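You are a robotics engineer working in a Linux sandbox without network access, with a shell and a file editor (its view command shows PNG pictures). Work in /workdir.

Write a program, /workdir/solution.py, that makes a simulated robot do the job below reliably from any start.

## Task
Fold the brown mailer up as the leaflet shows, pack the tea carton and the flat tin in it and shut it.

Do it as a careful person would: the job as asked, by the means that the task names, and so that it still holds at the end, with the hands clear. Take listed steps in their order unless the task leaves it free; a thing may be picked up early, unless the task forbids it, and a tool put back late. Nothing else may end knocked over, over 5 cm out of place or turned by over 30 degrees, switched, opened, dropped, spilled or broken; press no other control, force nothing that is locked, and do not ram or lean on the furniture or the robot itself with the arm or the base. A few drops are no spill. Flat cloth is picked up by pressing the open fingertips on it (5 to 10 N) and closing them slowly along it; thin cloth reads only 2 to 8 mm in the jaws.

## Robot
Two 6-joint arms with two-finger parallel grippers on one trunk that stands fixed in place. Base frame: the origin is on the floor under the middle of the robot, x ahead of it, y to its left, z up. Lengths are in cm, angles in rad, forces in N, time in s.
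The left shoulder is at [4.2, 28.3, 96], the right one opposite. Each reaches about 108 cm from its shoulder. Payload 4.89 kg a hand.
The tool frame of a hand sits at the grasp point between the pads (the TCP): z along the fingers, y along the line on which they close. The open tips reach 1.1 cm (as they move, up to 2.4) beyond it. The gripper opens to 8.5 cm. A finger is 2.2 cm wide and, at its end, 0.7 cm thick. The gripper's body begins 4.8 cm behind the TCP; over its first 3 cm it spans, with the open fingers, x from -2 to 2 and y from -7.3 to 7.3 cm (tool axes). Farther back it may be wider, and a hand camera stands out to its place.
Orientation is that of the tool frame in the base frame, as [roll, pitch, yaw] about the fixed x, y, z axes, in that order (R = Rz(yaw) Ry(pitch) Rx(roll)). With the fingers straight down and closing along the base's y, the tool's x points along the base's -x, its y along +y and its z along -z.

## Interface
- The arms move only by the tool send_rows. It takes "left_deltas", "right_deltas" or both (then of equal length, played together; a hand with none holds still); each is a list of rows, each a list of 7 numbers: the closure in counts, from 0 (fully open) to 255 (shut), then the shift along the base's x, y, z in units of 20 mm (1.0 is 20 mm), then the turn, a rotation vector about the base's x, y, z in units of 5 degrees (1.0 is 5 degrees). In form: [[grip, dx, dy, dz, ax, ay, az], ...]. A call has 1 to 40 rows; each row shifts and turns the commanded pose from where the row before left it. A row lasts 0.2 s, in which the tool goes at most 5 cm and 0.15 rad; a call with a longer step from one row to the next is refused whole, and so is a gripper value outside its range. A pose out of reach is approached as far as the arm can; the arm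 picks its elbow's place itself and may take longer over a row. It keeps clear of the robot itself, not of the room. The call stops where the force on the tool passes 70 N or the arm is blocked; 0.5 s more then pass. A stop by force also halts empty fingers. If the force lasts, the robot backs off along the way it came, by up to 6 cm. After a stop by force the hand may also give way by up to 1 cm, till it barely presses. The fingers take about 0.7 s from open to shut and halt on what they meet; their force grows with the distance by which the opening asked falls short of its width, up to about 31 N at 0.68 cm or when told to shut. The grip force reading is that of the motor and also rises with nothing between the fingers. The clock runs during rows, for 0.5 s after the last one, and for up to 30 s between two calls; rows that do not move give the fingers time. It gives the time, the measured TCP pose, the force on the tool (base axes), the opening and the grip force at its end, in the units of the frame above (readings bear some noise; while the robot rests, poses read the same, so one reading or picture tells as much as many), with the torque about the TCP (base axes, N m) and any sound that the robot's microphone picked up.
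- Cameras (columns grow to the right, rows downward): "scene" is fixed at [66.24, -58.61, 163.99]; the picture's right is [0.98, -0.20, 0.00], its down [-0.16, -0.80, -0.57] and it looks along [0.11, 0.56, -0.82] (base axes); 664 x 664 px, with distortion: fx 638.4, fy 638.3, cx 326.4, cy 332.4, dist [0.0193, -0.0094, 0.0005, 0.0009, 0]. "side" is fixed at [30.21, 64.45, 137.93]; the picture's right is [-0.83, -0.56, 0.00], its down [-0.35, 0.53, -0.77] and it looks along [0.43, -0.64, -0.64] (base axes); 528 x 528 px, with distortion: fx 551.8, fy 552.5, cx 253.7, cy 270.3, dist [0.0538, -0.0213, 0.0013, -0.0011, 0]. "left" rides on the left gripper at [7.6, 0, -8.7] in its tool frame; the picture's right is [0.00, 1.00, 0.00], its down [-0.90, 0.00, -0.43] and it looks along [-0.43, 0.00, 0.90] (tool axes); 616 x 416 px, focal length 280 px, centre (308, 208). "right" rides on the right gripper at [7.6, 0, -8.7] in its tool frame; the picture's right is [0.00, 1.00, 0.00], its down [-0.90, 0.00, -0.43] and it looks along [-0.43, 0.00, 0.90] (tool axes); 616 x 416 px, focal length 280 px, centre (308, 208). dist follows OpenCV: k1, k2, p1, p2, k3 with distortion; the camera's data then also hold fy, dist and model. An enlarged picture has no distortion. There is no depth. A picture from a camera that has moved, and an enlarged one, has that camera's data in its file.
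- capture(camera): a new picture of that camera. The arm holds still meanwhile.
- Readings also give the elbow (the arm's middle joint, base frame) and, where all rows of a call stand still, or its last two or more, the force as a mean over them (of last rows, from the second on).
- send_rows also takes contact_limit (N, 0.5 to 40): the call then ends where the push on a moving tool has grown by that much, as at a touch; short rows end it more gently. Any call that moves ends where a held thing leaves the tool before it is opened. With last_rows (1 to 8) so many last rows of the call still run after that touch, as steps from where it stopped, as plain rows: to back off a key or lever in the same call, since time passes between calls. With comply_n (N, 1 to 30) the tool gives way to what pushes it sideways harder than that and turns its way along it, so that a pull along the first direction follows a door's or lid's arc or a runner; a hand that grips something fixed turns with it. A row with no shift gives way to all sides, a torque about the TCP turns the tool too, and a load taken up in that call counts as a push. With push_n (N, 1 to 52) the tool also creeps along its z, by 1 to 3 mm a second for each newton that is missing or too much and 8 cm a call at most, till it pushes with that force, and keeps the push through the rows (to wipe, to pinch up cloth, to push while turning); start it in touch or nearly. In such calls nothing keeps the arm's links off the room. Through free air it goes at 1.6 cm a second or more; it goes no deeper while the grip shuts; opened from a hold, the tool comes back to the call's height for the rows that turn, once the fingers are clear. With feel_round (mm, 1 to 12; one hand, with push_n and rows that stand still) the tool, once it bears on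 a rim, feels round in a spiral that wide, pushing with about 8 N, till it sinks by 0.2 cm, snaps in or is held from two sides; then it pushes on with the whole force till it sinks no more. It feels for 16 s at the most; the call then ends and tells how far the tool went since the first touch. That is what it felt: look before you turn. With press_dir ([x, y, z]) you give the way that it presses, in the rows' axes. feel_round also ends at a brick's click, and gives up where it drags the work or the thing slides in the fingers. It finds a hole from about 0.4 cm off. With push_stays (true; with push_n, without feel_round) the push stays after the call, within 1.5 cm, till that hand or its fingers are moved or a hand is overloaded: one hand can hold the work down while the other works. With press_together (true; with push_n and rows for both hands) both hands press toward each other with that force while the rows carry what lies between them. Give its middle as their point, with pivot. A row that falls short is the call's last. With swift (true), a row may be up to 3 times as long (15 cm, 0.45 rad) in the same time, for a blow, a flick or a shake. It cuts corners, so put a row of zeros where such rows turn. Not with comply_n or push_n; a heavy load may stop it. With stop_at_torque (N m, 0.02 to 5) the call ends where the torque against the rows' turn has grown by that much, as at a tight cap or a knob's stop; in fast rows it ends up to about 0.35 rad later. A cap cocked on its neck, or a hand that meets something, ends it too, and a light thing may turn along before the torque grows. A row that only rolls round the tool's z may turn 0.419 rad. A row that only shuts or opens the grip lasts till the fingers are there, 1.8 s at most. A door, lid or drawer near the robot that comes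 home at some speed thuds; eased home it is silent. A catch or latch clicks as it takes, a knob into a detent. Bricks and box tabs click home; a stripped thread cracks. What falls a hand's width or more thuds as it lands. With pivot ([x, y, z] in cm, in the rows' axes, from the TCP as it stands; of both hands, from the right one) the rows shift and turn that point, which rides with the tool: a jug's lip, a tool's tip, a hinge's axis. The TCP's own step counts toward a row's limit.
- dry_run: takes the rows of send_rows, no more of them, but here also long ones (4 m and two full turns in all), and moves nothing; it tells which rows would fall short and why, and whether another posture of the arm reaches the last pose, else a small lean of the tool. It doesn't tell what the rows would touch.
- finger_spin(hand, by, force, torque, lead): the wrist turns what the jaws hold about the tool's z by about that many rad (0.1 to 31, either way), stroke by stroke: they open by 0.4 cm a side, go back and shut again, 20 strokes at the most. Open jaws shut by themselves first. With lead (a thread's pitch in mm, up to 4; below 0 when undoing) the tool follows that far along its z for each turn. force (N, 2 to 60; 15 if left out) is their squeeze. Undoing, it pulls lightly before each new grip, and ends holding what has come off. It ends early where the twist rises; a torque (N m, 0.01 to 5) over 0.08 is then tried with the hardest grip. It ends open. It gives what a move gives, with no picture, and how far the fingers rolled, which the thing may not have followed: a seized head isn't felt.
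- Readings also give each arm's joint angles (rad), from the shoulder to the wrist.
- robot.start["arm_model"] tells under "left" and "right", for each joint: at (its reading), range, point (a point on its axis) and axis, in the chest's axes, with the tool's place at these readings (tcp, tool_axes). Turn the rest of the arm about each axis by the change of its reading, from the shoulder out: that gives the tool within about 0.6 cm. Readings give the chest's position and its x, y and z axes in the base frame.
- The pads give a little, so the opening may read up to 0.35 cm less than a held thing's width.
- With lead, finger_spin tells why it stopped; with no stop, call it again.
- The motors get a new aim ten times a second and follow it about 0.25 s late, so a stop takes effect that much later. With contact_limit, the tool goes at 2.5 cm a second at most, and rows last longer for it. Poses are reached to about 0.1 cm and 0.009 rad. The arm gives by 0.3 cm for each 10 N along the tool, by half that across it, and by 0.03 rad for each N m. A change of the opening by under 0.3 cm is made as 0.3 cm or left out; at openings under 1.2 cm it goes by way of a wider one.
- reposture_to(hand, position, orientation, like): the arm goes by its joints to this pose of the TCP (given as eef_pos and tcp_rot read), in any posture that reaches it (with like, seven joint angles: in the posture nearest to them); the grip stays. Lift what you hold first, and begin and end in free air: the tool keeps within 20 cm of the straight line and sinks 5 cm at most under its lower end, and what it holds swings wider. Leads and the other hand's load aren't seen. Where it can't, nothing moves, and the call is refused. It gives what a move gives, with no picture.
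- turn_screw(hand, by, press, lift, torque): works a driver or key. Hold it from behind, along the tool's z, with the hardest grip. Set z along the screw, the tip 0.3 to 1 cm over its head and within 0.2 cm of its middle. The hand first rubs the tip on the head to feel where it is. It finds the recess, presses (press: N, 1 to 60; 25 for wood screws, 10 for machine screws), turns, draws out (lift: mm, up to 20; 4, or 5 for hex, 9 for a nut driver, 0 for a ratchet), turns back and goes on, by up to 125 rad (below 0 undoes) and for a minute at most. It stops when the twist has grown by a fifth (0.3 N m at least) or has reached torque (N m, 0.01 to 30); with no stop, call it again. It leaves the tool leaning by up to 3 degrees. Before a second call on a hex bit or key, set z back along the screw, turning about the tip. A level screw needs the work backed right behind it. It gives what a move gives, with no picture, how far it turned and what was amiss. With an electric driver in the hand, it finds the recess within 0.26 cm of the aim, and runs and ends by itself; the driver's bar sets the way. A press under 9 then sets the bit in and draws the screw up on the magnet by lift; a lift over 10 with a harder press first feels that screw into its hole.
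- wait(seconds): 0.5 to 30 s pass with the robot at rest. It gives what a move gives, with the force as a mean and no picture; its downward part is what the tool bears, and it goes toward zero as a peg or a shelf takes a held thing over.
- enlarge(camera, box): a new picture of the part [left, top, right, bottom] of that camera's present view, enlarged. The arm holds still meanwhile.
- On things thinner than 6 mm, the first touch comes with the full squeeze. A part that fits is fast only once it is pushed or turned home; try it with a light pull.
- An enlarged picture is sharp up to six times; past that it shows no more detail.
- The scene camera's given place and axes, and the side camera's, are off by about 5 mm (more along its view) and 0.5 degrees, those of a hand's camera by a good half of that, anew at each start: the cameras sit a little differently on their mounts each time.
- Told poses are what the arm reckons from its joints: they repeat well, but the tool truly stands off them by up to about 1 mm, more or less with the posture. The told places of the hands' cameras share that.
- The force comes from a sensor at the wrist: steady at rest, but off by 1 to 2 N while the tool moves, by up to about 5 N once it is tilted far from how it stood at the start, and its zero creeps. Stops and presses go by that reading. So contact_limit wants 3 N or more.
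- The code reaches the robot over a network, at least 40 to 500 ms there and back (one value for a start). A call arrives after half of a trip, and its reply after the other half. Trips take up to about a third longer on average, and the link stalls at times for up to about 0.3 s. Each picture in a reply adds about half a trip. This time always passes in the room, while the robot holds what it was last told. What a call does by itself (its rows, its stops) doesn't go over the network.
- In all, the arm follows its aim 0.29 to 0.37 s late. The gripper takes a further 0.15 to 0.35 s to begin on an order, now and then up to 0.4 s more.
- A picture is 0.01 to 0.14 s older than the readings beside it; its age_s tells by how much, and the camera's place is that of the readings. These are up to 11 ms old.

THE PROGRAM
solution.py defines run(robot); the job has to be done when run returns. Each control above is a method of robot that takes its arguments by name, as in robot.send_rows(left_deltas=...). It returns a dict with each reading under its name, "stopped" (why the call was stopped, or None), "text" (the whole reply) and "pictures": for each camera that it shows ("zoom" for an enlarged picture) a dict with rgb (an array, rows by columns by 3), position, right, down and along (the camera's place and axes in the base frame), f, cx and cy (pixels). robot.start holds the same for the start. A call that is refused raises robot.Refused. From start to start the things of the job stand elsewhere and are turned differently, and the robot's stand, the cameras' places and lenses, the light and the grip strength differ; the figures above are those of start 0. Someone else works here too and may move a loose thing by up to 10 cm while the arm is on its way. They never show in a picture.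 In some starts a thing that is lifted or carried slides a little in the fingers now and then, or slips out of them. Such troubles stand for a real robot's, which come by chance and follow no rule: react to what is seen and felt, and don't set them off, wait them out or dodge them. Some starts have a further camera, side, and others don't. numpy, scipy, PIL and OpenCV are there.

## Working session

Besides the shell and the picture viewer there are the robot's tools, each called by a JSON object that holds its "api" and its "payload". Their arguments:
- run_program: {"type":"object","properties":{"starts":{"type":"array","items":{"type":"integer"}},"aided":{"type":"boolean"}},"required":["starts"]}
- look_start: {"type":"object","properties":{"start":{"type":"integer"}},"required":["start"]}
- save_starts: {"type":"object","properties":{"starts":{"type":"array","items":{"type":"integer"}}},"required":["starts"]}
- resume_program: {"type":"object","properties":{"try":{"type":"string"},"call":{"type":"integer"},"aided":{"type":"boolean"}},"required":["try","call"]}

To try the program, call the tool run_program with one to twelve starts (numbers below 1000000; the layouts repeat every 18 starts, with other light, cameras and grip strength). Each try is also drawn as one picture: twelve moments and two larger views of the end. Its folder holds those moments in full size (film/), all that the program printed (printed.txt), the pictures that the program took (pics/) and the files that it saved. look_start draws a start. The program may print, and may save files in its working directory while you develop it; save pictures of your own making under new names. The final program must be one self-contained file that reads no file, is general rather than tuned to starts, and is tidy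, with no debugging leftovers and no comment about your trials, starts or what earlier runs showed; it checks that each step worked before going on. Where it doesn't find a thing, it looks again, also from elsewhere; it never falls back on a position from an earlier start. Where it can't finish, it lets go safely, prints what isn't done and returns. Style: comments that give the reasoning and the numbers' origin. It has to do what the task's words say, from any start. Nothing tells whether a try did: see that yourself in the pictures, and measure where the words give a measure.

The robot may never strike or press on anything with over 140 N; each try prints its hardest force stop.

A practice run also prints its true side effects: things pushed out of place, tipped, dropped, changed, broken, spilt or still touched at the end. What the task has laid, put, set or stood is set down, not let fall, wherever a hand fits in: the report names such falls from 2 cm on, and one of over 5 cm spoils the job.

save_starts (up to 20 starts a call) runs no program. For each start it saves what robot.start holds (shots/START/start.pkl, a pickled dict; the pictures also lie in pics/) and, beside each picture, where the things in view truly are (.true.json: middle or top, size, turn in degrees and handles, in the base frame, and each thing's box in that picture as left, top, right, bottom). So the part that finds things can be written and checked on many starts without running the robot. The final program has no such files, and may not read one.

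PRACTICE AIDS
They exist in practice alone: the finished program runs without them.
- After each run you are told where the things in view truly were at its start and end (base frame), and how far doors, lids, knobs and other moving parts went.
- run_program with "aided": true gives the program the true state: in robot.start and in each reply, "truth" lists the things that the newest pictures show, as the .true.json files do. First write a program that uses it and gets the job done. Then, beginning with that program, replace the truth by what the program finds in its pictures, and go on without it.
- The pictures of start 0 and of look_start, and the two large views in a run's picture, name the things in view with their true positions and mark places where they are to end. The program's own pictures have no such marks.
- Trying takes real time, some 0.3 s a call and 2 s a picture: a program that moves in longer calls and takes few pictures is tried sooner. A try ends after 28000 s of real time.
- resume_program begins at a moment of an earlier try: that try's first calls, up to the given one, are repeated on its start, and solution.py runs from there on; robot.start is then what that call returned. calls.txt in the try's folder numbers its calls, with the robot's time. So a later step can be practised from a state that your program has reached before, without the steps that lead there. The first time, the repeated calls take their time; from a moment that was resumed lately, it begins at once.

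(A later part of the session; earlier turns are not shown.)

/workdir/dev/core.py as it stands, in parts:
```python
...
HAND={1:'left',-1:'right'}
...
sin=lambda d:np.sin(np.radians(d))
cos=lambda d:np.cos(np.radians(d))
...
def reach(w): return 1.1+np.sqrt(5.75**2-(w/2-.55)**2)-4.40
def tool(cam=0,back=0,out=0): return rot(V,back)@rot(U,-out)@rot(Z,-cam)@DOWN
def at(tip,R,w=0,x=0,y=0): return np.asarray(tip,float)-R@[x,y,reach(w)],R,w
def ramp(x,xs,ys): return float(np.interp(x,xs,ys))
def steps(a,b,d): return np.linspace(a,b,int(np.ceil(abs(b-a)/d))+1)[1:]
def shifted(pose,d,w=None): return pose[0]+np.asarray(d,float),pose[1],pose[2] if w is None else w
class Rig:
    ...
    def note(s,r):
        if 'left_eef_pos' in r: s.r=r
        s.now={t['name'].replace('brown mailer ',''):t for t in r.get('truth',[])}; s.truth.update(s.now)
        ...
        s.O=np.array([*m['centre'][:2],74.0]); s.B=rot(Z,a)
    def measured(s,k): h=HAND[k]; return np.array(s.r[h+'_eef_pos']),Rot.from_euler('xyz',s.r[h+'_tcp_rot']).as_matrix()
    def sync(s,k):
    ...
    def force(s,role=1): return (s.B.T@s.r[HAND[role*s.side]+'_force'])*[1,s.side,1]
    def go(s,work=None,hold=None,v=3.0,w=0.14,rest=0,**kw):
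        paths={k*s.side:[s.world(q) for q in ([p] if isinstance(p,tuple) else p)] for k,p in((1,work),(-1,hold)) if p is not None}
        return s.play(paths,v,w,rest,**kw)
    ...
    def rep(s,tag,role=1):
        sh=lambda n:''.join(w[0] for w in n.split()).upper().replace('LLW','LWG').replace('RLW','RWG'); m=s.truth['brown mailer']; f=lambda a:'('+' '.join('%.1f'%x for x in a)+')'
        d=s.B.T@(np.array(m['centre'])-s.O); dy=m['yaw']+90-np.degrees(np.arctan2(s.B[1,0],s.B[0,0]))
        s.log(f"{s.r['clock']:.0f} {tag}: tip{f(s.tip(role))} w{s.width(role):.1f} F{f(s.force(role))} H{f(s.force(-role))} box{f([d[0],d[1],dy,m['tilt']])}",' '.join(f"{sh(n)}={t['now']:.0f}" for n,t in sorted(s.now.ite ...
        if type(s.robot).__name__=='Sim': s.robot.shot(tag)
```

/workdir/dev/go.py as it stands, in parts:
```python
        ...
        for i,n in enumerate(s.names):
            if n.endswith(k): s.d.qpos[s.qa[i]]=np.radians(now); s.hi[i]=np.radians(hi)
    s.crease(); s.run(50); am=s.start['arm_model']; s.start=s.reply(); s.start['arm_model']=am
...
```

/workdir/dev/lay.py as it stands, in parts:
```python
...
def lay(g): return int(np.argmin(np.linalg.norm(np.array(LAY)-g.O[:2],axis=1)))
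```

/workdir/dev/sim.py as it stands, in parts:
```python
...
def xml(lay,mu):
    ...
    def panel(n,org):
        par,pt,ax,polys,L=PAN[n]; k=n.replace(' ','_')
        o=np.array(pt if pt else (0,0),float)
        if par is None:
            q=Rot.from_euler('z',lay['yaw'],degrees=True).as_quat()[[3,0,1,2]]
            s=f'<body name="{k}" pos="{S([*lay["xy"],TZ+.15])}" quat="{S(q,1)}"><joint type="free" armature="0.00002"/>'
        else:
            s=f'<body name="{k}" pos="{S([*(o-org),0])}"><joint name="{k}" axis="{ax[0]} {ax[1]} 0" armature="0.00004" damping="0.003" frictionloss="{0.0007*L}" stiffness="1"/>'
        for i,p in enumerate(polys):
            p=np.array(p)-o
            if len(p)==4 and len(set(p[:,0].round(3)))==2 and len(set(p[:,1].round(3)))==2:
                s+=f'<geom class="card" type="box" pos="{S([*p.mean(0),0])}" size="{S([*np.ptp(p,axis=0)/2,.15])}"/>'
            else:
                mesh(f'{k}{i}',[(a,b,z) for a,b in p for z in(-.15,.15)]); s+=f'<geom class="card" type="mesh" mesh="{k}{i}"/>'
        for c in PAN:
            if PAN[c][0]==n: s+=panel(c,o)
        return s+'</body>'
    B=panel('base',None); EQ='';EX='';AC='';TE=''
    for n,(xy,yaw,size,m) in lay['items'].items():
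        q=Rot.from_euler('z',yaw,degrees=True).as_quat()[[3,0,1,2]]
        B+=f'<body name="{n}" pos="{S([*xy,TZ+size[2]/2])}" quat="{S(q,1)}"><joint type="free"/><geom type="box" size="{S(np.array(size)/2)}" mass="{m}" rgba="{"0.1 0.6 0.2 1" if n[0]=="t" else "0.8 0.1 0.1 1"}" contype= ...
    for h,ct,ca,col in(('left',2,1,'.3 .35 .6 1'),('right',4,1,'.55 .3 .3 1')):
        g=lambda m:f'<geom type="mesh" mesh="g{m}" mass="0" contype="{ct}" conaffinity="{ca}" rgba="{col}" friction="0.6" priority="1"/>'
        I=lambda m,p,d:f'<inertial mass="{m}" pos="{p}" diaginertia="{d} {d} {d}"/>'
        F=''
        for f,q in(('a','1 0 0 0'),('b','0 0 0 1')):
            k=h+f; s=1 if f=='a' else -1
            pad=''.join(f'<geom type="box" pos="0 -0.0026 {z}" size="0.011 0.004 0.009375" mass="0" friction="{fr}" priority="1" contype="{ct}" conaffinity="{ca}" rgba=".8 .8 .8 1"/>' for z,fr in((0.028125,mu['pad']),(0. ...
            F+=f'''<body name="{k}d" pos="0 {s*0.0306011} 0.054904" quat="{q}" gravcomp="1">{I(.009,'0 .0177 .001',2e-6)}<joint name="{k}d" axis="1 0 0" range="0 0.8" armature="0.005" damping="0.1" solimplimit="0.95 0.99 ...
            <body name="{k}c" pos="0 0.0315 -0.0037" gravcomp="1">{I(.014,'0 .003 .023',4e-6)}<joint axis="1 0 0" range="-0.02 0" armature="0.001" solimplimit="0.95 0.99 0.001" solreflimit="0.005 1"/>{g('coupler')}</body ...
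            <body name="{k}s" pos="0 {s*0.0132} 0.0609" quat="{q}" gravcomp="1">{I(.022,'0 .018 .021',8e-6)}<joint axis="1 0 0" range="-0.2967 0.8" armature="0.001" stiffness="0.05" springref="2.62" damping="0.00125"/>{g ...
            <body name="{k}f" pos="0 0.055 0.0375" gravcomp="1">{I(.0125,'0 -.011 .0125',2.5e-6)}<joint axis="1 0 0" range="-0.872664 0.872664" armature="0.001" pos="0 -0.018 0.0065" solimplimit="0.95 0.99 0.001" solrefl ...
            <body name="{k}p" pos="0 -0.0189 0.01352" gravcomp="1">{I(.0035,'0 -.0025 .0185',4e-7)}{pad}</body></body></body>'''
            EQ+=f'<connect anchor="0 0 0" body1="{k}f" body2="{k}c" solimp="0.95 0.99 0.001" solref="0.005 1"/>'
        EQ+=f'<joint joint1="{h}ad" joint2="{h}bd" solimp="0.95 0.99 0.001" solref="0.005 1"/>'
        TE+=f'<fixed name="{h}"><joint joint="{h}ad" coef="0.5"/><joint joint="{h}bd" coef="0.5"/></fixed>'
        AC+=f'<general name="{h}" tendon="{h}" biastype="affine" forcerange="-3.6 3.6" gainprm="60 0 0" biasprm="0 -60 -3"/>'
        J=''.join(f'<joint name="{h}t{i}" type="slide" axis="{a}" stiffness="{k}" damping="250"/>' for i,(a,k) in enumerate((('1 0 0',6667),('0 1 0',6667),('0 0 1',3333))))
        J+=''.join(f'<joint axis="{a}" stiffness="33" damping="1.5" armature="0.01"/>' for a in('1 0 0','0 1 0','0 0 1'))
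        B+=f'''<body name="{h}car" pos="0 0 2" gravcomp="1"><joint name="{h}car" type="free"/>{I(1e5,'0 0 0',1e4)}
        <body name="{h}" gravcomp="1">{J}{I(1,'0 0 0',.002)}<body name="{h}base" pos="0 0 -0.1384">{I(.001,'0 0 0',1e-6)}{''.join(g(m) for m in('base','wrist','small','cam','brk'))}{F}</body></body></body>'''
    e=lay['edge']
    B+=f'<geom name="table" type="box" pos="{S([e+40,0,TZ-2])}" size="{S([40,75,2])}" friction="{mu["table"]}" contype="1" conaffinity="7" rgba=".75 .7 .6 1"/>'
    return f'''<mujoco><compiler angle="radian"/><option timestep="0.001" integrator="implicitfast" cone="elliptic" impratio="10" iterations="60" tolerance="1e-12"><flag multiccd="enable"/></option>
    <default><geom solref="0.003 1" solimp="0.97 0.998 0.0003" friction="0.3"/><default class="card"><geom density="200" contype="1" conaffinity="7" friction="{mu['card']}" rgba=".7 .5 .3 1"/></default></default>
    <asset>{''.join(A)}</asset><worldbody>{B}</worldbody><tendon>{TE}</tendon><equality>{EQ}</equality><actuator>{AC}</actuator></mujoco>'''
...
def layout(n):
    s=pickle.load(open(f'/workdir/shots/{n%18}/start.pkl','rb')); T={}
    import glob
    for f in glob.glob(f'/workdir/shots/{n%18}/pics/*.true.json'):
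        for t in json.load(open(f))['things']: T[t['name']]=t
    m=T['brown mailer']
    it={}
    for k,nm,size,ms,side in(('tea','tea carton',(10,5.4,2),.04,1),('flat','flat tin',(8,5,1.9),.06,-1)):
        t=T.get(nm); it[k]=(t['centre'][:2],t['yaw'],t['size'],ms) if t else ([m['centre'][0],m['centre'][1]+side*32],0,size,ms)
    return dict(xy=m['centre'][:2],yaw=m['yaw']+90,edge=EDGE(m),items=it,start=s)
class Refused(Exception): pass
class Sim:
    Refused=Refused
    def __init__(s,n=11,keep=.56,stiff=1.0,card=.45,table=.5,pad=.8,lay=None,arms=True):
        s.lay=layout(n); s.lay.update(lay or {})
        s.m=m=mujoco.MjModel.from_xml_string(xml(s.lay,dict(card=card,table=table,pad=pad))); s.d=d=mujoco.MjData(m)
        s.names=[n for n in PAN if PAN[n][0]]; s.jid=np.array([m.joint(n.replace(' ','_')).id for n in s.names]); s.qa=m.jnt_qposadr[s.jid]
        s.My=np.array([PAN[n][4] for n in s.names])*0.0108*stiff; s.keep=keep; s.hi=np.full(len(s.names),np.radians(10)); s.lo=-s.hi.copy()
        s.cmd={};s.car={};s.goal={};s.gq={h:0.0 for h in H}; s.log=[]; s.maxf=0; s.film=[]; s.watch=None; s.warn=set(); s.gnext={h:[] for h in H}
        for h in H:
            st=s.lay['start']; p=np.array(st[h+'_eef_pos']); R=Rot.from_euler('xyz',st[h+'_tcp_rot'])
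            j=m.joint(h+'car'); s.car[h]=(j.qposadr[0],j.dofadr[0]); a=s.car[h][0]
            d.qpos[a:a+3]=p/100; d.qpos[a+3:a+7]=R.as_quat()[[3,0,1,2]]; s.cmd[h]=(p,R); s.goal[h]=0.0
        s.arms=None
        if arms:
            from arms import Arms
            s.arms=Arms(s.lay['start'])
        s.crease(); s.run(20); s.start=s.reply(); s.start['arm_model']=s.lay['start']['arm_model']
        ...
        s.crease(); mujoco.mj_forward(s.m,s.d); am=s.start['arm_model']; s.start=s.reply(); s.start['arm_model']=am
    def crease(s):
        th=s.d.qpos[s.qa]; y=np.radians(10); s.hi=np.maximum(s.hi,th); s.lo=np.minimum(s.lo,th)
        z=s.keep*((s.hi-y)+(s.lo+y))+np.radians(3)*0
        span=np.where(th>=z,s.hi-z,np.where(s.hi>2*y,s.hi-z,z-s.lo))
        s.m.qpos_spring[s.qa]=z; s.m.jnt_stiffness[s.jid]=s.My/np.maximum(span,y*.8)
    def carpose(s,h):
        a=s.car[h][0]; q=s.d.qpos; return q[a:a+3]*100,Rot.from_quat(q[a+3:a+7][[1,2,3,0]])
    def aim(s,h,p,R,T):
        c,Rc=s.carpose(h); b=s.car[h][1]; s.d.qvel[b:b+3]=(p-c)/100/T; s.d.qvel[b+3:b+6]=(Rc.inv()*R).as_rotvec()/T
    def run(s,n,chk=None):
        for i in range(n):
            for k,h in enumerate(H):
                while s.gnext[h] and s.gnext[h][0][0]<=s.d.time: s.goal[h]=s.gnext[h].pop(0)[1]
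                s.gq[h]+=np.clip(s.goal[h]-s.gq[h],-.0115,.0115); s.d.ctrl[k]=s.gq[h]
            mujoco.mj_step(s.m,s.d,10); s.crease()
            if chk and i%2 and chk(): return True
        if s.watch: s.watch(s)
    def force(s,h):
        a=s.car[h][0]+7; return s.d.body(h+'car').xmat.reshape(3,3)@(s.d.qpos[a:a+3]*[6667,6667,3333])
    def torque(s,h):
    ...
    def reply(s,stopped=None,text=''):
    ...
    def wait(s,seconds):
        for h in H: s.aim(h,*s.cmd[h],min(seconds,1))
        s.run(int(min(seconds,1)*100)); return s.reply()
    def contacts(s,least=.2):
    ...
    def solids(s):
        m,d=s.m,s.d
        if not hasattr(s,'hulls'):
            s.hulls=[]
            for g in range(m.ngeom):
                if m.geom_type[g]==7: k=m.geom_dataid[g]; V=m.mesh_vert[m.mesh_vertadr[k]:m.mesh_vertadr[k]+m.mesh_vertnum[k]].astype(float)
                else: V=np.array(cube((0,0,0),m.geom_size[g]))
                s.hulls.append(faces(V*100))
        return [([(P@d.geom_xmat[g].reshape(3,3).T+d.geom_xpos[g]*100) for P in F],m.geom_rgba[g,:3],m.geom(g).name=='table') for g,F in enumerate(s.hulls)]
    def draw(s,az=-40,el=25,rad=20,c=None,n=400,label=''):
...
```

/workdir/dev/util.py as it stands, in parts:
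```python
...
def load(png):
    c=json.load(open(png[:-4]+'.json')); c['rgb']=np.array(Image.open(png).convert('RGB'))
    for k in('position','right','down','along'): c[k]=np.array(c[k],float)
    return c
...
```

View /workdir/pics/leaflet.png

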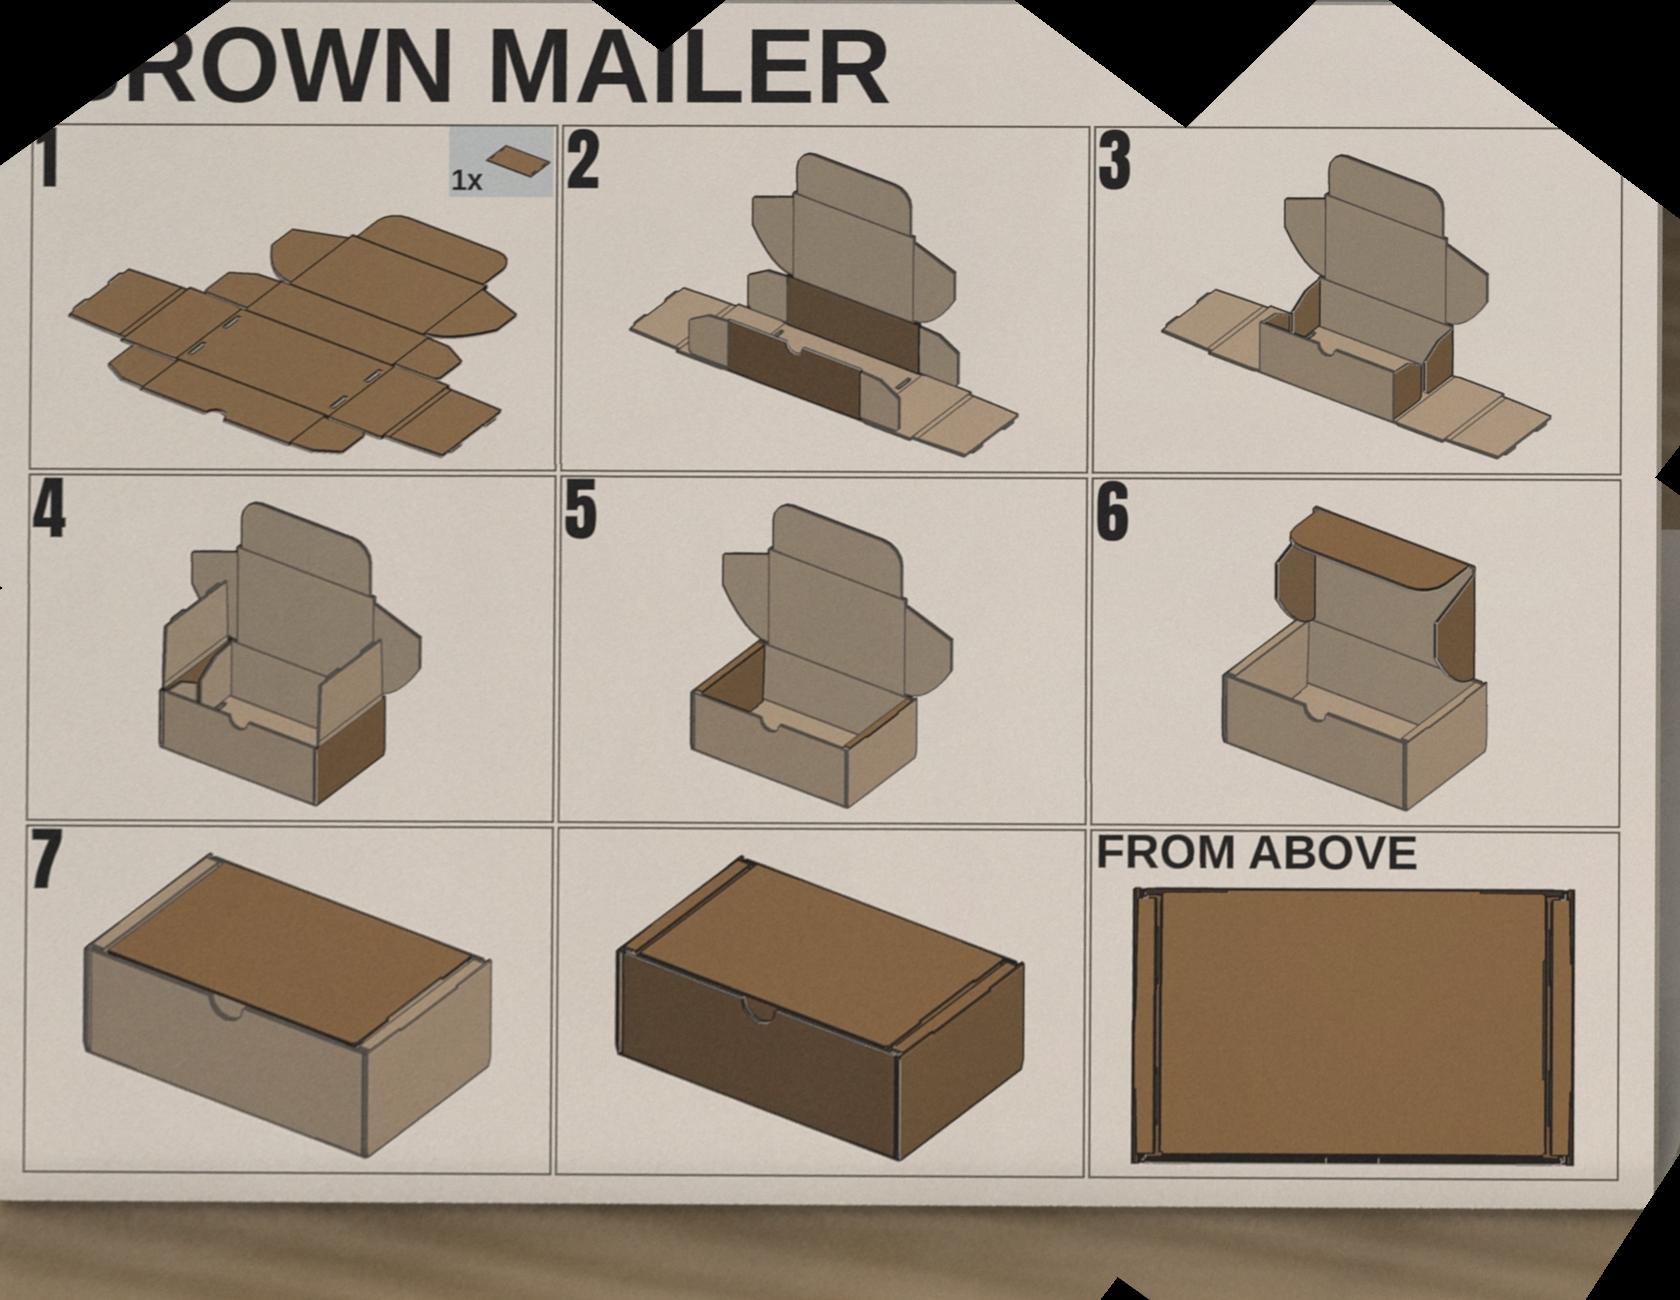

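View /workdir/start0/pics/000_scene.png

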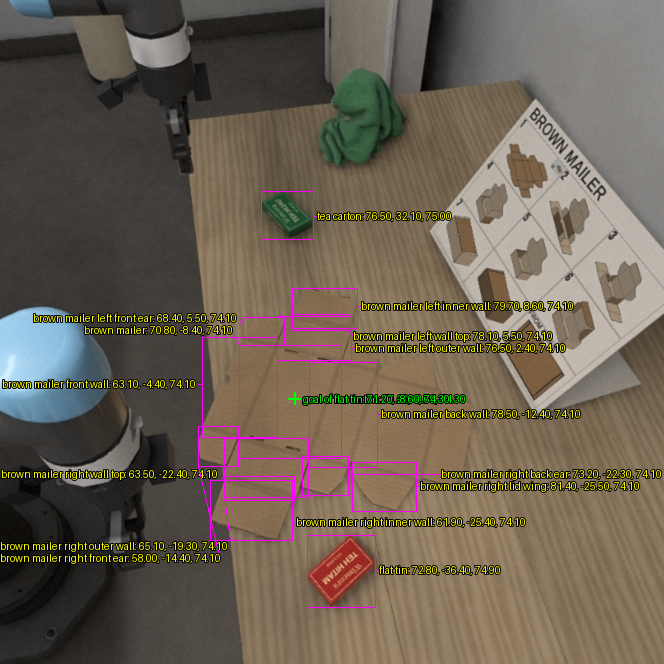

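View /workdir/pics/grip.png

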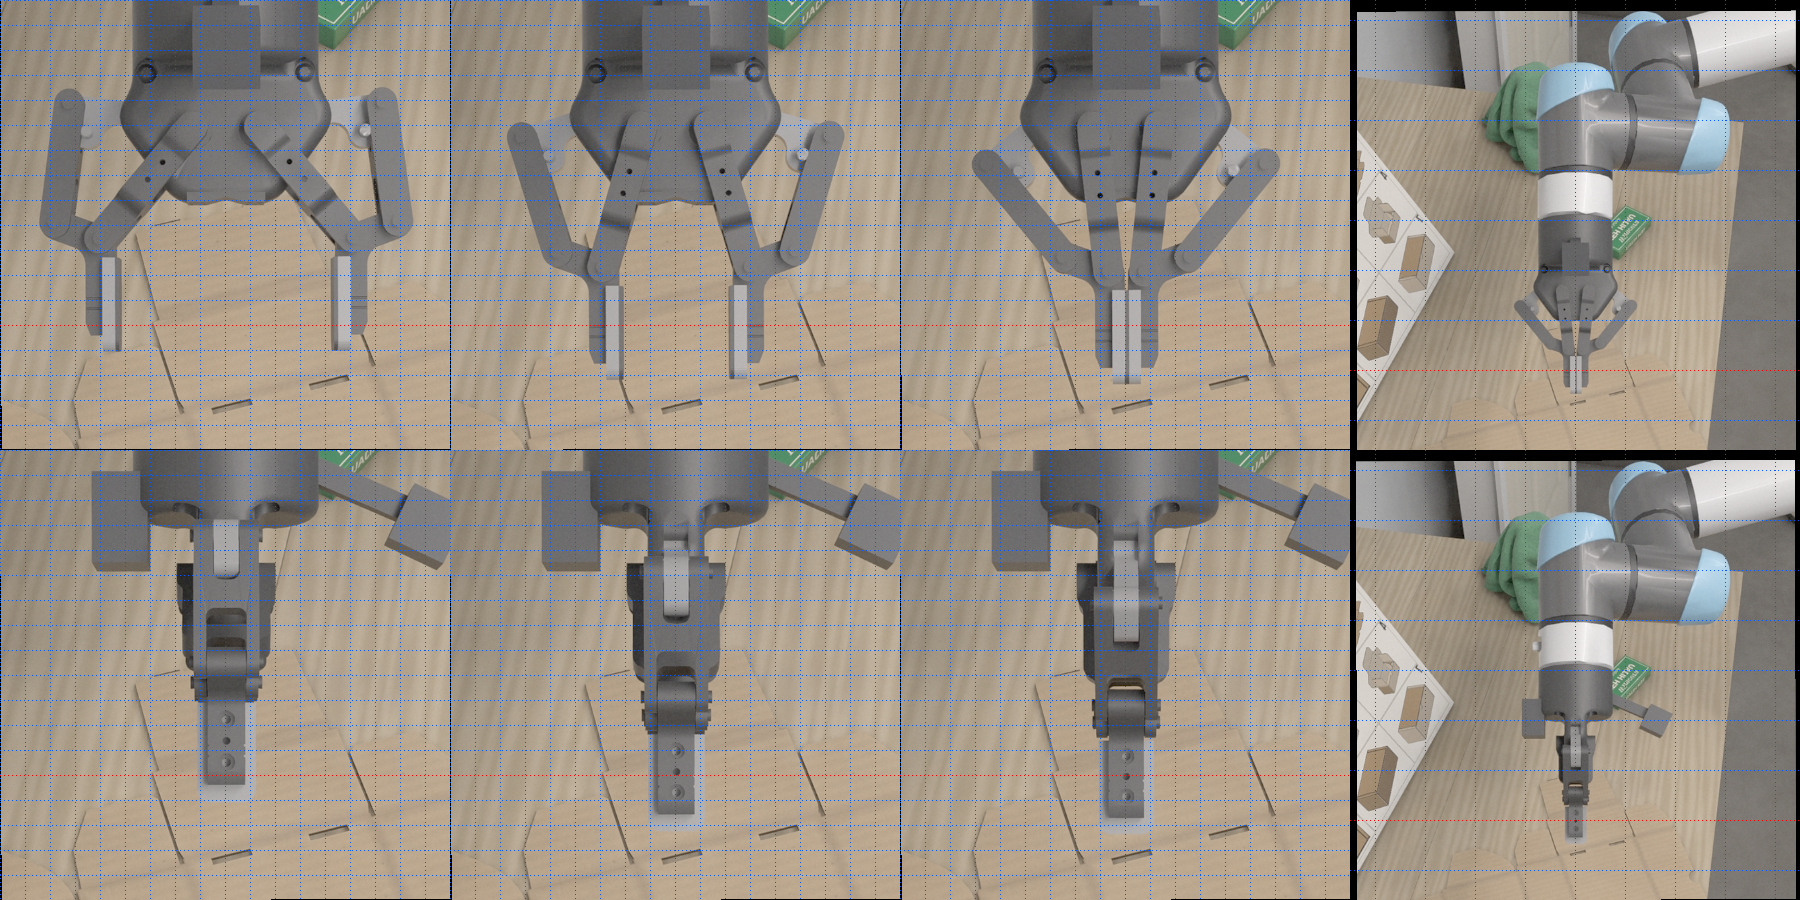

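```bash
cd /workdir; cat dev/arms.py; cat dev/util.py; python - <<'E'
import json,glob,numpy as np
for n in range(18):
    T={}
    for f in glob.glob(f'shots/{n}/pics/*.true.json'):
        for t in json.load(open(f))['things']: T[t['name']]=t
    m=T['brown mailer']; a=np.radians(m['yaw']+90); B=np.array([[np.cos(a),-np.sin(a)],[np.sin(a),np.cos(a)]])
    o=[]
    for k,t in T.items():
        if not k.startswith('brown'):
            d=B.T@(np.array(t['centre'][:2])-m['centre'][:2]); o.append(f"{k[:6]}({d[0]:.0f},{d[1]:.0f},{t['centre'][2]:.0f},y{(t.get('yaw',0)-m['yaw']-90+180)%360-180:.0f})")
    print(n,m['centre'][:2],m['yaw']+90,' '.join(sorted(o)))
print([t for k,t in T.items() if not k.startswith('brown mailer ')])
E
```

```text
"""UR5e kinematics from arm_model, with rough capsules."""
import numpy as np
from scipy.spatial.transform import Rotation as Rot
H=('left','right'); J=[0,1,3,4,5,6]
def rodr(a,t):
    K=np.array([[0,-a[2],a[1]],[a[2],0,-a[0]],[-a[1],a[0],0]]); return np.eye(3)+np.sin(t)*K+(1-np.cos(t))*K@K
def segdist(A,B):
    t=np.linspace(0,1,9)[:,None]; P=A[0]+t*(A[1]-A[0]); d=B[1]-B[0]; k=np.clip((P-B[0])@d/(d@d+1e-9),0,1)[:,None]
    return np.linalg.norm(P-B[0]-k*d,axis=1).min()-A[2]-B[2]
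class Arms:
    def __init__(s,st):
        s.M={}; s.q={}; s.least={}
        for h in H:
            m=st['arm_model'][h]; ax=np.array(m['axis'])[J]; ax/=np.linalg.norm(ax,axis=1)[:,None]
            s.M[h]=dict(at=np.array(m['at'])[J],rng=np.array(m['range'])[J],pt=np.array(m['point'])[J]+[0,0,96],ax=ax,tcp=np.array(m['tcp'])+[0,0,96],R=Rot.from_matrix(np.array(m['tool_axes']).T).as_matrix()); s.q[h]=s.M[h]['at'].copy()
    def q7(s,h): return np.insert(s.q[h],2,0).round(3)
    def fk(s,h,q):
        m=s.M[h]; R=np.eye(3); t=np.zeros(3); P=[];A=[]
        for i in range(6):
            p=R@m['pt'][i]+t; a=R@m['ax'][i]; P.append(p); A.append(a); Q=rodr(a,q[i]-m['at'][i]); R=Q@R; t=Q@(t-p)+p
        return R@m['tcp']+t,R@m['R'],np.array(P),np.array(A)
    def ik(s,h,p,R,q):
        for i in range(30):
            c,Rc,P,A=s.fk(h,q); e=np.r_[(p-c)/30,Rot.from_matrix(R@Rc.T).as_rotvec()]
            if np.abs(e).max()<3e-4: return q,True
            Jm=np.r_[np.cross(A,c-P).T/30,A.T]; d=np.linalg.solve(Jm.T@Jm+1e-4*np.eye(6),Jm.T@e); q=q+d*min(1,.4/np.abs(d).max())
        return q,False
    def caps(s,h,q,w=8.5):
        c,R,P,A=s.fk(h,q); n=P[1]-P[0]; n/=np.linalg.norm(n); T=lambda *x:c+R@np.array(x); d=P[5]-P[4]; d/=np.linalg.norm(d)
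        k=P[4]-P[3]; k/=np.linalg.norm(k); y=5.8+w*.1
        return dict(upper=(P[1],P[2]+n*13.1,6),elbow=(P[2]-n*2,P[2]+n*15,6),fore=(P[2],P[3],4.5),w1=(P[3]-k*2,P[4],4.2),w2=(P[4]-d*2.5,P[5],4.2),w3=(P[5]-R[:,2]*2.5,T(0,0,-11.5),4.0),
            link=(T(0,-y+1.2,-6.5),T(0,y-1.2,-6.5),2.0),fa=(T(0,w/2+.5,1),T(0,y-1.2,-6),1.3),fb=(T(0,-w/2-.5,1),T(0,-y+1.2,-6),1.3),cam=(T(-3.5,0,-10.2),T(8,0,-10.2),2.2))
    def step(s,poses,w):
        out=[]; C={}
        for h in H:
            q,ok=s.ik(h,*poses[h],s.q[h]); r=s.M[h]['rng']
            if not ok: out.append((h+' reach',q.round(2)))
            for i in np.where((q<r[:,0]+.03)|(q>r[:,1]-.03))[0]: out.append((f'{h} limit {i}',q.round(2)))
            if abs(np.sin(q[4]))<.25: out.append((h+' singular',q.round(2)))
            s.q[h]=q; C[h]=c=s.caps(h,q,w[h])
            for k in('w1','w2','w3','cam','fore'):
                if min(c[k][0][2],c[k][1][2])-c[k][2]<74.5: out.append((f'{h} {k} table',))
            for a in('upper','fore','elbow'):
                for b in('w3','cam','link'):
                    if segdist(c[b],c[a])<1: out.append((f'{h} self {a} {b}',))
        for a,A in C['left'].items():
            for b,B in C['right'].items():
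                if np.linalg.norm(A[0]+A[1]-B[0]-B[1])<90:
                    d=min(segdist(A,B),segdist(B,A)) if np.linalg.norm(A[0]+A[1]-B[0]-B[1])<60 else segdist(A,B)
                    if d<1.5: out.append((f'near {a} {b}',round(d,1)))
        return out
import json,glob,numpy as np,cv2
from PIL import Image
def load(png):
    c=json.load(open(png[:-4]+'.json')); c['rgb']=np.array(Image.open(png).convert('RGB'))
    for k in('position','right','down','along'): c[k]=np.array(c[k],float)
    return c
def proj(c,P):
    d=np.asarray(P,float)-c['position']
    z=d@c['along']; x=d@c['right']/z; y=d@c['down']/z
    if 'dist' in c:
        k1,k2,p1,p2,k3=c['dist']; r=x*x+y*y; g=1+k1*r+k2*r*r+k3*r**3
        x,y=x*g+2*p1*x*y+p2*(r+2*x*x), y*g+p1*(r+2*y*y)+2*p2*x*y
    return np.stack([c['f']*x+c['cx'],c.get('fy',c['f'])*y+c['cy']],-1)
def rect(cs,O,U,V,w,h,res):
    u,v=np.meshgrid(np.arange(w)*res,np.arange(h)*res)
    P=np.asarray(O)+u[...,None]*np.asarray(U)+v[...,None]*np.asarray(V)
    out=np.zeros((h,w,3),np.uint8); best=np.zeros((h,w))
    for c in cs:
        q=proj(c,P).astype(np.float32); H,W=c['rgb'].shape[:2]
        m=np.minimum(np.minimum(q[...,0],W-1-q[...,0]),np.minimum(q[...,1],H-1-q[...,1]))
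        im=cv2.remap(c['rgb'],q[...,0]-.5,q[...,1]-.5,cv2.INTER_LINEAR)
        s=m>best; out[s]=im[s]; best[s]=m[s]
    return out
0 [70.8, -8.4] -28.0 flat t(15,-24,75,y-122) tea ca(-14,38,75,y142)
1 [55.7, 5.3] -14.0 flat t(13,-34,75,y153) tea ca(-2,30,75,y55)
2 [38.3, -9.6] -40.0 flat t(15,-20,75,y-129) mailer(28,31,87,y-53) tea ca(-21,31,75,y173)
3 [37.3, -9.6] -3.0 flat t(7,-33,75,y-108) mailer(43,10,87,y-76) tea ca(2,34,75,y157)
4 [54.2, 1.5] -18.0 flat t(13,-32,75,y-108) tea ca(-8,30,75,y-34)
5 [37.6, -1.0] 28.0 flat t(-15,-37,75,y-11) green (45,34,78,y-28) mailer(38,-17,87,y-112) tea ca(16,30,75,y5)
6 [55.0, -3.1] 16.0 flat t(-8,-30,75,y2) tea ca(9,34,75,y-86)
7 [37.8, 2.3] -33.0 flat t(19,-26,75,y-130) green (-11,62,78,y33) mailer(32,29,87,y-56) tea ca(-12,26,75,y-17)
8 [59.3, -0.6] 21.0 flat t(-10,-34,75,y134) tea ca(10,30,75,y-85)
9 [34.8, -1.6] 32.0 flat t(-12,-24,75,y64) green (51,41,78,y-32) mailer(39,-12,87,y-119) tea ca(19,31,75,y-111)
10 [44.9, -6.5] 27.0 flat t(-11,-26,75,y-148) tea ca(14,33,75,y-75)
11 [58.9, -9.8] 7.0 flat t(1,-29,75,y83) tea ca(14,42,75,y25)
12 [34.8, 2.5] 15.0 flat t(-7,-31,75,y-81) mailer(39,-11,87,y-96) tea ca(13,30,75,y-82)
13 [37.8, -13.1] -23.0 flat t(15,-21,75,y71) mailer(36,24,87,y-71) tea ca(-17,37,75,y0)
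14 [60.4, -0.8] -35.0 flat t(21,-25,75,y142) tea ca(-20,32,75,y-128)
15 [60.3, -3.0] -9.0 flat t(7,-33,75,y-175) tea ca(-0,38,75,y-149)
16 [35.0, -14.7] -27.0 flat t(12,-20,75,y-47) mailer(34,22,87,y-64) tea ca(-14,30,75,y-147)
17 [39.4, -8.7] -4.0 flat t(6,-29,75,y-163) mailer(41,7,87,y-78) tea ca(-1,30,75,y-1)
[{'name': 'brown mailer', 'centre': [39.4, -8.7, 74.1], 'size': [18.1, 11.1, 0.3], 'yaw': -94.0, 'tilt': 0, 'foot_top_z': [74.0, 74.3], 'box': [120, 0, 271, 58]}, {'name': 'tea carton', 'centre': [40.4, 21.2, 75.0], 'size': [10.0, 5.4, 2.0], 'yaw': -5.0, 'tilt': 0, 'foot_top_z': [74.0, 76.0], 'box': [410, 0, 474, 58]}, {'name': 'flat tin', 'centre': [43.0, -38.4, 74.9], 'size': [8.0, 5.0, 1.9], 'yaw': -167.0, 'tilt': 0, 'foot_top_z': [74.0, 75.9]}, {'name': 'mailer leaflet', 'centre': [80.5, -4.4, 87.3], 'size': [42.0, 19.3, 26.5], 'yaw': -82.0, 'tilt': 0, 'foot_top_z': [74.0, 100.5], 'box': [87, 213, 418, 416]}]
```

```bash
cd /workdir; python - <<'E'
import json,glob,numpy as np
T={}
for n in range(18):
    for f in glob.glob(f'shots/{n}/pics/*.true.json'):
        for t in json.load(open(f))['things']: T.setdefault(t['name'],t)
for k,t in T.items():
    if 'right' not in k: print({a:b for a,b in t.items() if a not in('box','foot_top_z','tilt')})
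E
cd dev; python - <<'E'
s=open('sim.py').read()
a=s.index('    def crease(s):'); b=s.index('    def carpose')
s=s[:a]+'''    def crease(s,dt=0):
        th=np.degrees(s.d.qpos[s.qa]); y=14.5; im=s.keep-.085
        s.hi=np.maximum(s.hi,th); s.lo=np.where(th>=s.hi-1e-9,np.maximum(s.lo,im*(th-y)),s.lo)
        t=s.keep*(th-y); s.lo=np.where(t>s.lo,s.lo+(t-s.lo)*min(1,dt/3),s.lo)
        back=th<s.lo-y; s.lo=np.where(back,th+y,s.lo); s.hi=np.where(back,np.maximum(y,np.minimum(s.hi,s.lo/im+y)),s.hi)
        M=s.My*np.interp(s.hi,[14.5,20,45],[1.3,1.38,1.1]); span=s.hi-im*(s.hi-y)
        s.m.qpos_spring[s.qa]=np.radians(s.lo); s.m.jnt_stiffness[s.jid]=M/np.radians(span)
'''+s[b:]
s=s.replace("mujoco.mj_step(s.m,s.d,10); s.crease()","mujoco.mj_step(s.m,s.d,10); s.crease(.01)")
s=s.replace("*0.0108*stiff; s.keep=keep; s.hi=np.full(len(s.names),np.radians(10)); s.lo=-s.hi.copy()","*0.01*stiff*.95; s.keep=keep; s.hi=np.full(len(s.names),14.5); s.lo=0*s.hi")
s=s.replace("keep=.56,stiff=1.0,card=.45,table=.5,pad=.8","keep=.665,stiff=1.0,card=.45,table=.3,pad=.55")
s=s.replace('''friction="{mu["table"]}" contype''','''friction="{mu["table"]}" priority="2" contype''')
s=s.replace('iterations="60"','iterations="60" noslip_iterations="2"')
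s=s.replace("(('1 0 0',6667),('0 1 0',6667),('0 0 1',3333))","(('1 0 0',4000),('0 1 0',4000),('0 0 1',3333))").replace("[6667,6667,3333]","[4000,4000,3333]")
s=s.replace('friction="0.6" priority="1"','friction="0.5" priority="1"').replace('frictionloss="{0.0007*L}"','frictionloss="{0.0004*L}"')
s=s.replace("s.run(int(min(seconds,1)*100)); return s.reply()","s.run(100)\n        for h in H: s.aim(h,*s.cmd[h],.3)\n        s.crease(3*(1-np.exp(-max(0,seconds-1.3)/3))); s.run(30); return s.reply()")
s=s.replace("for h in H: s.aim(h,*s.cmd[h],min(seconds,1))","for h in H: s.aim(h,*s.cmd[h],1)")
# leaflet as an obstacle, grippers collide with each other
s=s.replace("    e=lay['edge']\n","""    e=lay['edge']
    c,y=lay['leaflet']; Q=Rot.from_euler('z',y+90,degrees=True); mesh('leaf',[Q.apply([a,b,z])+[c[0],c[1],TZ] for b in(-21,21) for a,z in((-9.65,0),(9.65,26.5),(9.65,0))])
    B+='<body name="leaflet"><geom type="mesh" mesh="leaf" contype="1" conaffinity="7" rgba=".9 .9 .9 1" group="3"/></body>'
""")
s=s.replace("(('left',2,1,'.3 .35 .6 1'),('right',4,1,'.55 .3 .3 1'))","(('left',2,5,'.3 .35 .6 1'),('right',4,3,'.55 .3 .3 1'))")
s=s.replace("    return dict(xy=m['centre'][:2]","    lf=T.get('mailer leaflet'); lf=(lf['centre'],lf['yaw']) if lf else ([m['centre'][0]+42,m['centre'][1]+4],-86)\n    return dict(leaflet=lf,xy=m['centre'][:2]")
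s=s.replace("m.geom(g).name=='table') for g,F in enumerate(s.hulls)]","m.geom(g).name=='table') for g,F in enumerate(s.hulls) if m.geom_group[g]!=3]")
open('sim.py','w').write(s)
s=open('go.py').read()
s=s.replace("s.hi[i]=np.radians(hi)","s.hi[i]=max(hi,14.5); s.lo[i]=now")
open('go.py','w').write(s)
E
```

```text
{'name': 'brown mailer', 'centre': [70.8, -8.4, 74.1], 'size': [18.1, 11.1, 0.3], 'yaw': -118.0}
{'name': 'tea carton', 'centre': [76.5, 32.1, 75.0], 'size': [10.0, 5.4, 2.0], 'yaw': 114.0}
{'name': 'brown mailer inside', 'top': [71.2, -8.6, 74.3], 'size': [13.7, 8.4], 'yaw': -118.0}
{'name': 'flat tin', 'centre': [72.8, -36.4, 74.9], 'size': [8.0, 5.0, 1.9], 'yaw': -150.0}
{'name': 'brown mailer left front ear', 'centre': [68.4, 5.5, 74.1], 'handles': [[69.6, 7.0, 74.1]], 'moves': 'turns', 'axis': [0.89, -0.46, 0.0], 'pivot': [67.1, 3.4, 74.1], 'now': -0.0, 'shut_open': [90.0, 0.0]}
{'name': 'brown mailer left inner wall', 'centre': [79.7, 8.6, 74.1], 'handles': [[80.8, 10.6, 74.1]], 'moves': 'turns', 'axis': [0.89, -0.46, 0.0], 'pivot': [78.3, 5.8, 74.1], 'now': 0.0, 'shut_open': [90.0, 0.0]}
{'name': 'brown mailer left wall top', 'centre': [78.1, 5.5, 74.1], 'moves': 'turns', 'axis': [0.89, -0.46, 0.0], 'pivot': [77.9, 5.2, 74.1], 'now': 0.0, 'shut_open': [90.0, 0.0]}
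{'name': 'brown mailer left outer wall', 'centre': [76.5, 2.4, 74.1], 'moves': 'turns', 'axis': [0.89, -0.46, 0.0], 'pivot': [75.0, -0.4, 74.1], 'now': -0.0, 'shut_open': [90.0, 0.0]}
{'name': 'brown mailer front wall', 'centre': [63.1, -4.4, 74.1], 'moves': 'turns', 'axis': [0.46, 0.89, 0.0], 'pivot': [65.9, -5.8, 74.1], 'now': 0.0, 'shut_open': [90.0, 0.0]}
{'name': 'brown mailer back wall', 'centre': [78.5, -12.4, 74.1], 'moves': 'turns', 'axis': [-0.46, -0.89, 0.0], 'pivot': [75.7, -11.0, 74.1], 'now': -0.0, 'shut_open': [90.0, 0.0]}
{'name': 'brown mailer lid', 'centre': [72.4, 1.1, 74.1], 'moves': 'turns', 'axis': [-0.24, -0.97, 0.0], 'pivot': [67.2, 2.5, 74.1], 'now': -0.0, 'shut_open': [90.0, 0.0]}
{'name': 'brown mailer tuck flap', 'centre': [57.8, -25.9, 74.1], 'handles': [[59.3, -27.2, 74.1]], 'moves': 'turns', 'axis': [-0.64, -0.77, 0.0], 'pivot': [55.6, -24.1, 74.1], 'now': -0.0, 'shut_open': [90.0, 0.0]}
{'name': 'mailer leaflet', 'centre': [79.3, -3.9, 87.3], 'size': [42.0, 19.3, 26.5], 'yaw': -93.0}
{'name': 'brown mailer left lid wing', 'centre': [58.1, -12.8, 74.1], 'handles': [[60.4, -11.7, 74.1]], 'moves': 'turns', 'axis': [0.77, -0.64, 0.0], 'pivot': [56.5, -14.4, 74.1], 'now': 0.0, 'shut_open': [90.0, 0.0]}
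{'name': 'brown mailer left back ear', 'centre': [46.4, 1.2, 74.1], 'handles': [[46.1, 3.1, 74.1]], 'moves': 'turns', 'axis': [1.0, -0.05, 0.0], 'pivot': [46.4, -1.3, 74.1], 'now': 0.0, 'shut_open': [90.0, 0.0]}
{'name': 'green t-shirt', 'centre': [61.7, 50.2, 77.7], 'corners': [[52.1, 47.7, 74.7], [54.6, 39.4, 74.8], [72.9, 52.1, 75.0], [68.6, 60.5, 74.6]], 'top_z': 87.6, 'own_corners': [[60.7, 41.9, 74.2], [58.9, 50.9, 74.2], [71.8, 51.9, 74.1], [54.2, 44.5, 74.1]], 'lies_open': 0.17, 'neck': [68.6, 59.0, 74.7]}
```

```bash
cd /workdir/dev; python - <<'E'
s=open('core.py').read()
s=s.replace("def ramp(","""def touch(P,R,d,w=0):
    x,y=np.clip((R.T@d)[:2]/.12,-1,1); return at(P,R,w,1.1*x,(w/2+.75)*y)
def ramp(""")
s=s.replace("    def measured(","""    def A(s,n,role=1):
        t=s.truth.get(n) or s.truth[HAND[role*s.side]+' '+n]; return t['now']
    def wait(s,t): s.note(s.robot.wait(seconds=t))
    def measured(""")
open('core.py','w').write(s)
E
cat > st.py <<'E'
def swing(H,d,a):
    """unit vectors along a panel (hinge to edge) and out of its inner face; d points from the flat panel's edge to its hinge"""
    return -d*cos(a)+Z*sin(a), d*sin(a)+Z*cos(a)
def pry(g,H,d,r,R,w,N,top):
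    H=np.array(H,float); lean=abs(R[2,1]); sg=np.sign(R[:,1]@d)
    def P(a,r,z): return at(H+swing(H,d,a)[0]*r+Z*(z+.75*lean),R,w,0,-sg*w/2)
    g.go([P(0,r+.8,7),P(0,r+.8,.6)],v=4); f0=g.force(); g.go(P(0,r+.8,-.2),v=.5,rest=2); fz=(g.force()-f0)[2]; z=-.2+max(0,fz-.5)/30
    k=N*.045; g.go([P(0,r+.8,z),P(0,r-k,z)],v=.6)
    for i in range(4):
        f=-(g.force()-f0)@d
        if f>N-1.5: break
        k+=min(.4,(N-f)*.05); g.go(P(0,r-k,z),v=.5)
    g.rep(f'pry fz={fz:.1f} z={z:.2f} k={k:.2f}')
    g.go([P(a,r-k,z) for a in steps(0,14,4)],v=.6)
    g.go([P(a,r-k,z) for a in steps(14,top,5)],v=1.2); g.wait(2); g.rep('   top')
    a=.6*(top-14.5); g.go([P(b,r-k,z) for b in steps(top,a,5)]+[P(a,r+1.3,z)],v=1.5); g.rep('   set')
def stand(g):
    g.side=1 if g.B[1,0]<0 else -1; v=3.0
    Rh=tool(cam=-90,back=26,out=-32); pin=lambda z:touch((9.3,v-2,z),Rh,-Z)
    R=tool(cam=90,back=-8); w=5
    g.go(at((-12,v+8,20),R,w),shifted(pin(0),(0,-8,16)),v=4.5); g.go(hold=[pin(6),pin(1.2)],v=4); g.go(hold=pin(-.8),v=.7)
    pry(g,(5.53,v,0),U,17.33,R,w,8,42)
    H=np.array([5.53,v,.15]); a0=g.A('back wall')+g.A('front wall')*.36
    def P(a,r=17.0):
        w=ramp(a,[20,75],[8.5,2.5]); R=tool(cam=90,back=ramp(a,[15,35,70,88,110],[-10,-15,-15,0,22])); e,n=swing(H,U,a)
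        return at(H+e*r-n*.15+R[:,2]*2.5,R,w,0,-np.sign(R[0,1])*w/2)
    g.go([shifted(P(a0,18.6),Z*2),P(a0,18.6),P(a0)],v=1.5); g.rep('under')
    g.go([P(a) for a in steps(a0,50,5)],v=1.5); g.rep('50')
    g.go([P(a) for a in steps(50,88,5)],v=1.5); g.rep('88')
    def Q(a,f,w=0,up=0):
        """base at a, front wall pinched and f from the table"""
        R=tool(cam=90,back=f-90); e=swing(H,U,f)[0]
        return H+swing(H,U,a)[0]*11.08+e*(6.25-2.4+reach(.3)+up),R,w
    g.go(Q(88,90,2.5),v=1); g.go(Q(88,90),rest=3); g.rep('pinch')
    g.go([Q(a,a) for a in steps(90,104,4)],v=1); g.wait(4); g.rep('104')
    g.go([Q(a,max(a,90)) for a in steps(104,55,5)],v=1.2); g.rep('55')
    g.go(hold=[shifted(pin(0),-Rh[:,2]*3),shifted(pin(0),-Rh[:,2]*3+(0,-18,12))],v=4)
    g.go([Q(a,90) for a in steps(55,0,5)],v=1.2); g.rep('down')
    g.go([Q(0,f) for f in steps(90,112,4)],v=1); g.rep('112')
    g.go(hold=[flap_pin(16),flap_pin(1.2)],v=4.5); g.go(hold=flap_pin(-.8),v=.7)
    g.go([Q(0,f) for f in steps(112,75,4)],v=1); g.go(Q(0,75,3),rest=2); g.go(Q(0,75,3,6)); g.rep('free')
def flap_pin(z): return at((0,-17,z),tool(cam=-90,out=-25),8.5,1.1)
E
python go.py st.py 'stand(g)' n=11 view='-60,20,26,(3,0,10)' con=1 to=a11 cols=4 px=380
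```

```text
10 pry fz=5.1 z=-0.05 k=0.36: tip(-9.3 3.0 0.4) w5.1 F(-11.8 0.5 0.6) H(2.9 0.7 34.4) box(-0.0 0.0 0.1 0.1) 
      {'front_wall-rightap': 11.8, 'back_wall-leftap': 34.4}
16    top: tip(-4.9 3.0 11.9) w5.0 F(-8.6 0.1 6.0) H(4.1 0.2 34.8) box(1.2 0.1 0.1 38.0) BW=38 FW=10 LOW=3 ROW=3
      {'front_wall-rightap': 10.2, 'back_wall-leftap': 34.9}
19    set: tip(-9.9 3.0 5.7) w4.9 F(0.0 -0.0 -0.0) H(3.4 0.2 34.4) box(0.1 0.1 0.1 8.8) BW=9 LOW=2 ROW=2
      {'back_wall-leftap': 34.4}
21 under: tip(-6.9 3.0 0.9) w8.5 F(-9.5 0.4 1.6) H(3.4 0.1 34.4) box(0.1 0.1 0.1 9.0) BW=9 LOW=2 ROW=2
      {'base-rightbp': 0.3, 'front_wall-rightap': 9.3, 'back_wall-leftap': 34.4}
23 50: tip(-2.4 3.0 11.3) w5.2 F(-1.2 -0.0 -0.4) H(3.3 0.1 34.8) box(1.9 0.1 0.1 48.7) BW=48 FW=5 LOW=2 ROW=2
      {'front_wall-rightap': 1.3, 'back_wall-leftap': 34.8}
25 88: tip(6.0 3.0 14.6) w2.4 F(-1.3 -0.2 -0.3) H(2.6 0.0 34.4) box(5.2 0.1 0.1 87.2) BW=87 FW=3
      {'front_wall-rightap': 1.3, 'back_wall-leftap': 34.3}
27 pinch: tip(5.1 3.0 15.1) w0.3 F(-1.3 -0.0 1.0) H(1.9 0.0 34.3) box(5.3 0.1 0.1 87.9) BW=88 FW=2
      {'front_wall-rightap': 32.9, 'front_wall-rightbp': 31.5, 'back_wall-leftap': 34.3}
31 104: tip(8.6 3.0 14.8) w0.3 F(-17.0 0.5 4.2) H(14.8 1.8 32.1) box(6.5 -0.0 -178.9 98.7) BW=99 FW=9
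      {'base-leftbc': 19.3, 'front_wall-rightap': 41.0, 'front_wall-rightbp': 23.6, 'back_wall-leftap': 36.8}
34 55: tip(-0.8 3.1 13.2) w0.3 F(-0.0 2.8 3.1) H(3.0 -0.2 34.7) box(2.4 0.0 0.5 55.4) BW=55 FW=34 ROW=2
      {'front_wall-rightap': 32.3, 'front_wall-rightbp': 32.3, 'back_wall-leftap': 34.7}
38 down: tip(-5.6 3.0 4.0) w0.3 F(-0.5 -0.0 1.6) H(0.0 -0.0 -0.0) box(0.0 0.1 0.0 0.1) BW=49 FW=89
      {'front_wall-rightap': 32.5, 'front_wall-rightbp': 32.0}
40 112: tip(-4.1 3.0 3.8) w0.3 F(0.0 0.0 1.7) H(0.0 -0.0 -0.0) box(0.0 0.1 0.0 0.0) BW=49 FW=111
      {'front_wall-rightap': 32.6, 'front_wall-rightbp': 31.9}
48 free: tip(-8.1 3.0 9.7) w2.9 F(0.0 -0.0 -0.0) H(-0.2 2.2 34.7) box(0.1 0.1 0.0 0.0) BW=50 FW=63
      {'leftap-left_inner_wall': 17.6, 'leftbp-left_inner_wall': 17.6}
real 16 s, sim 48 s, max force 36
```

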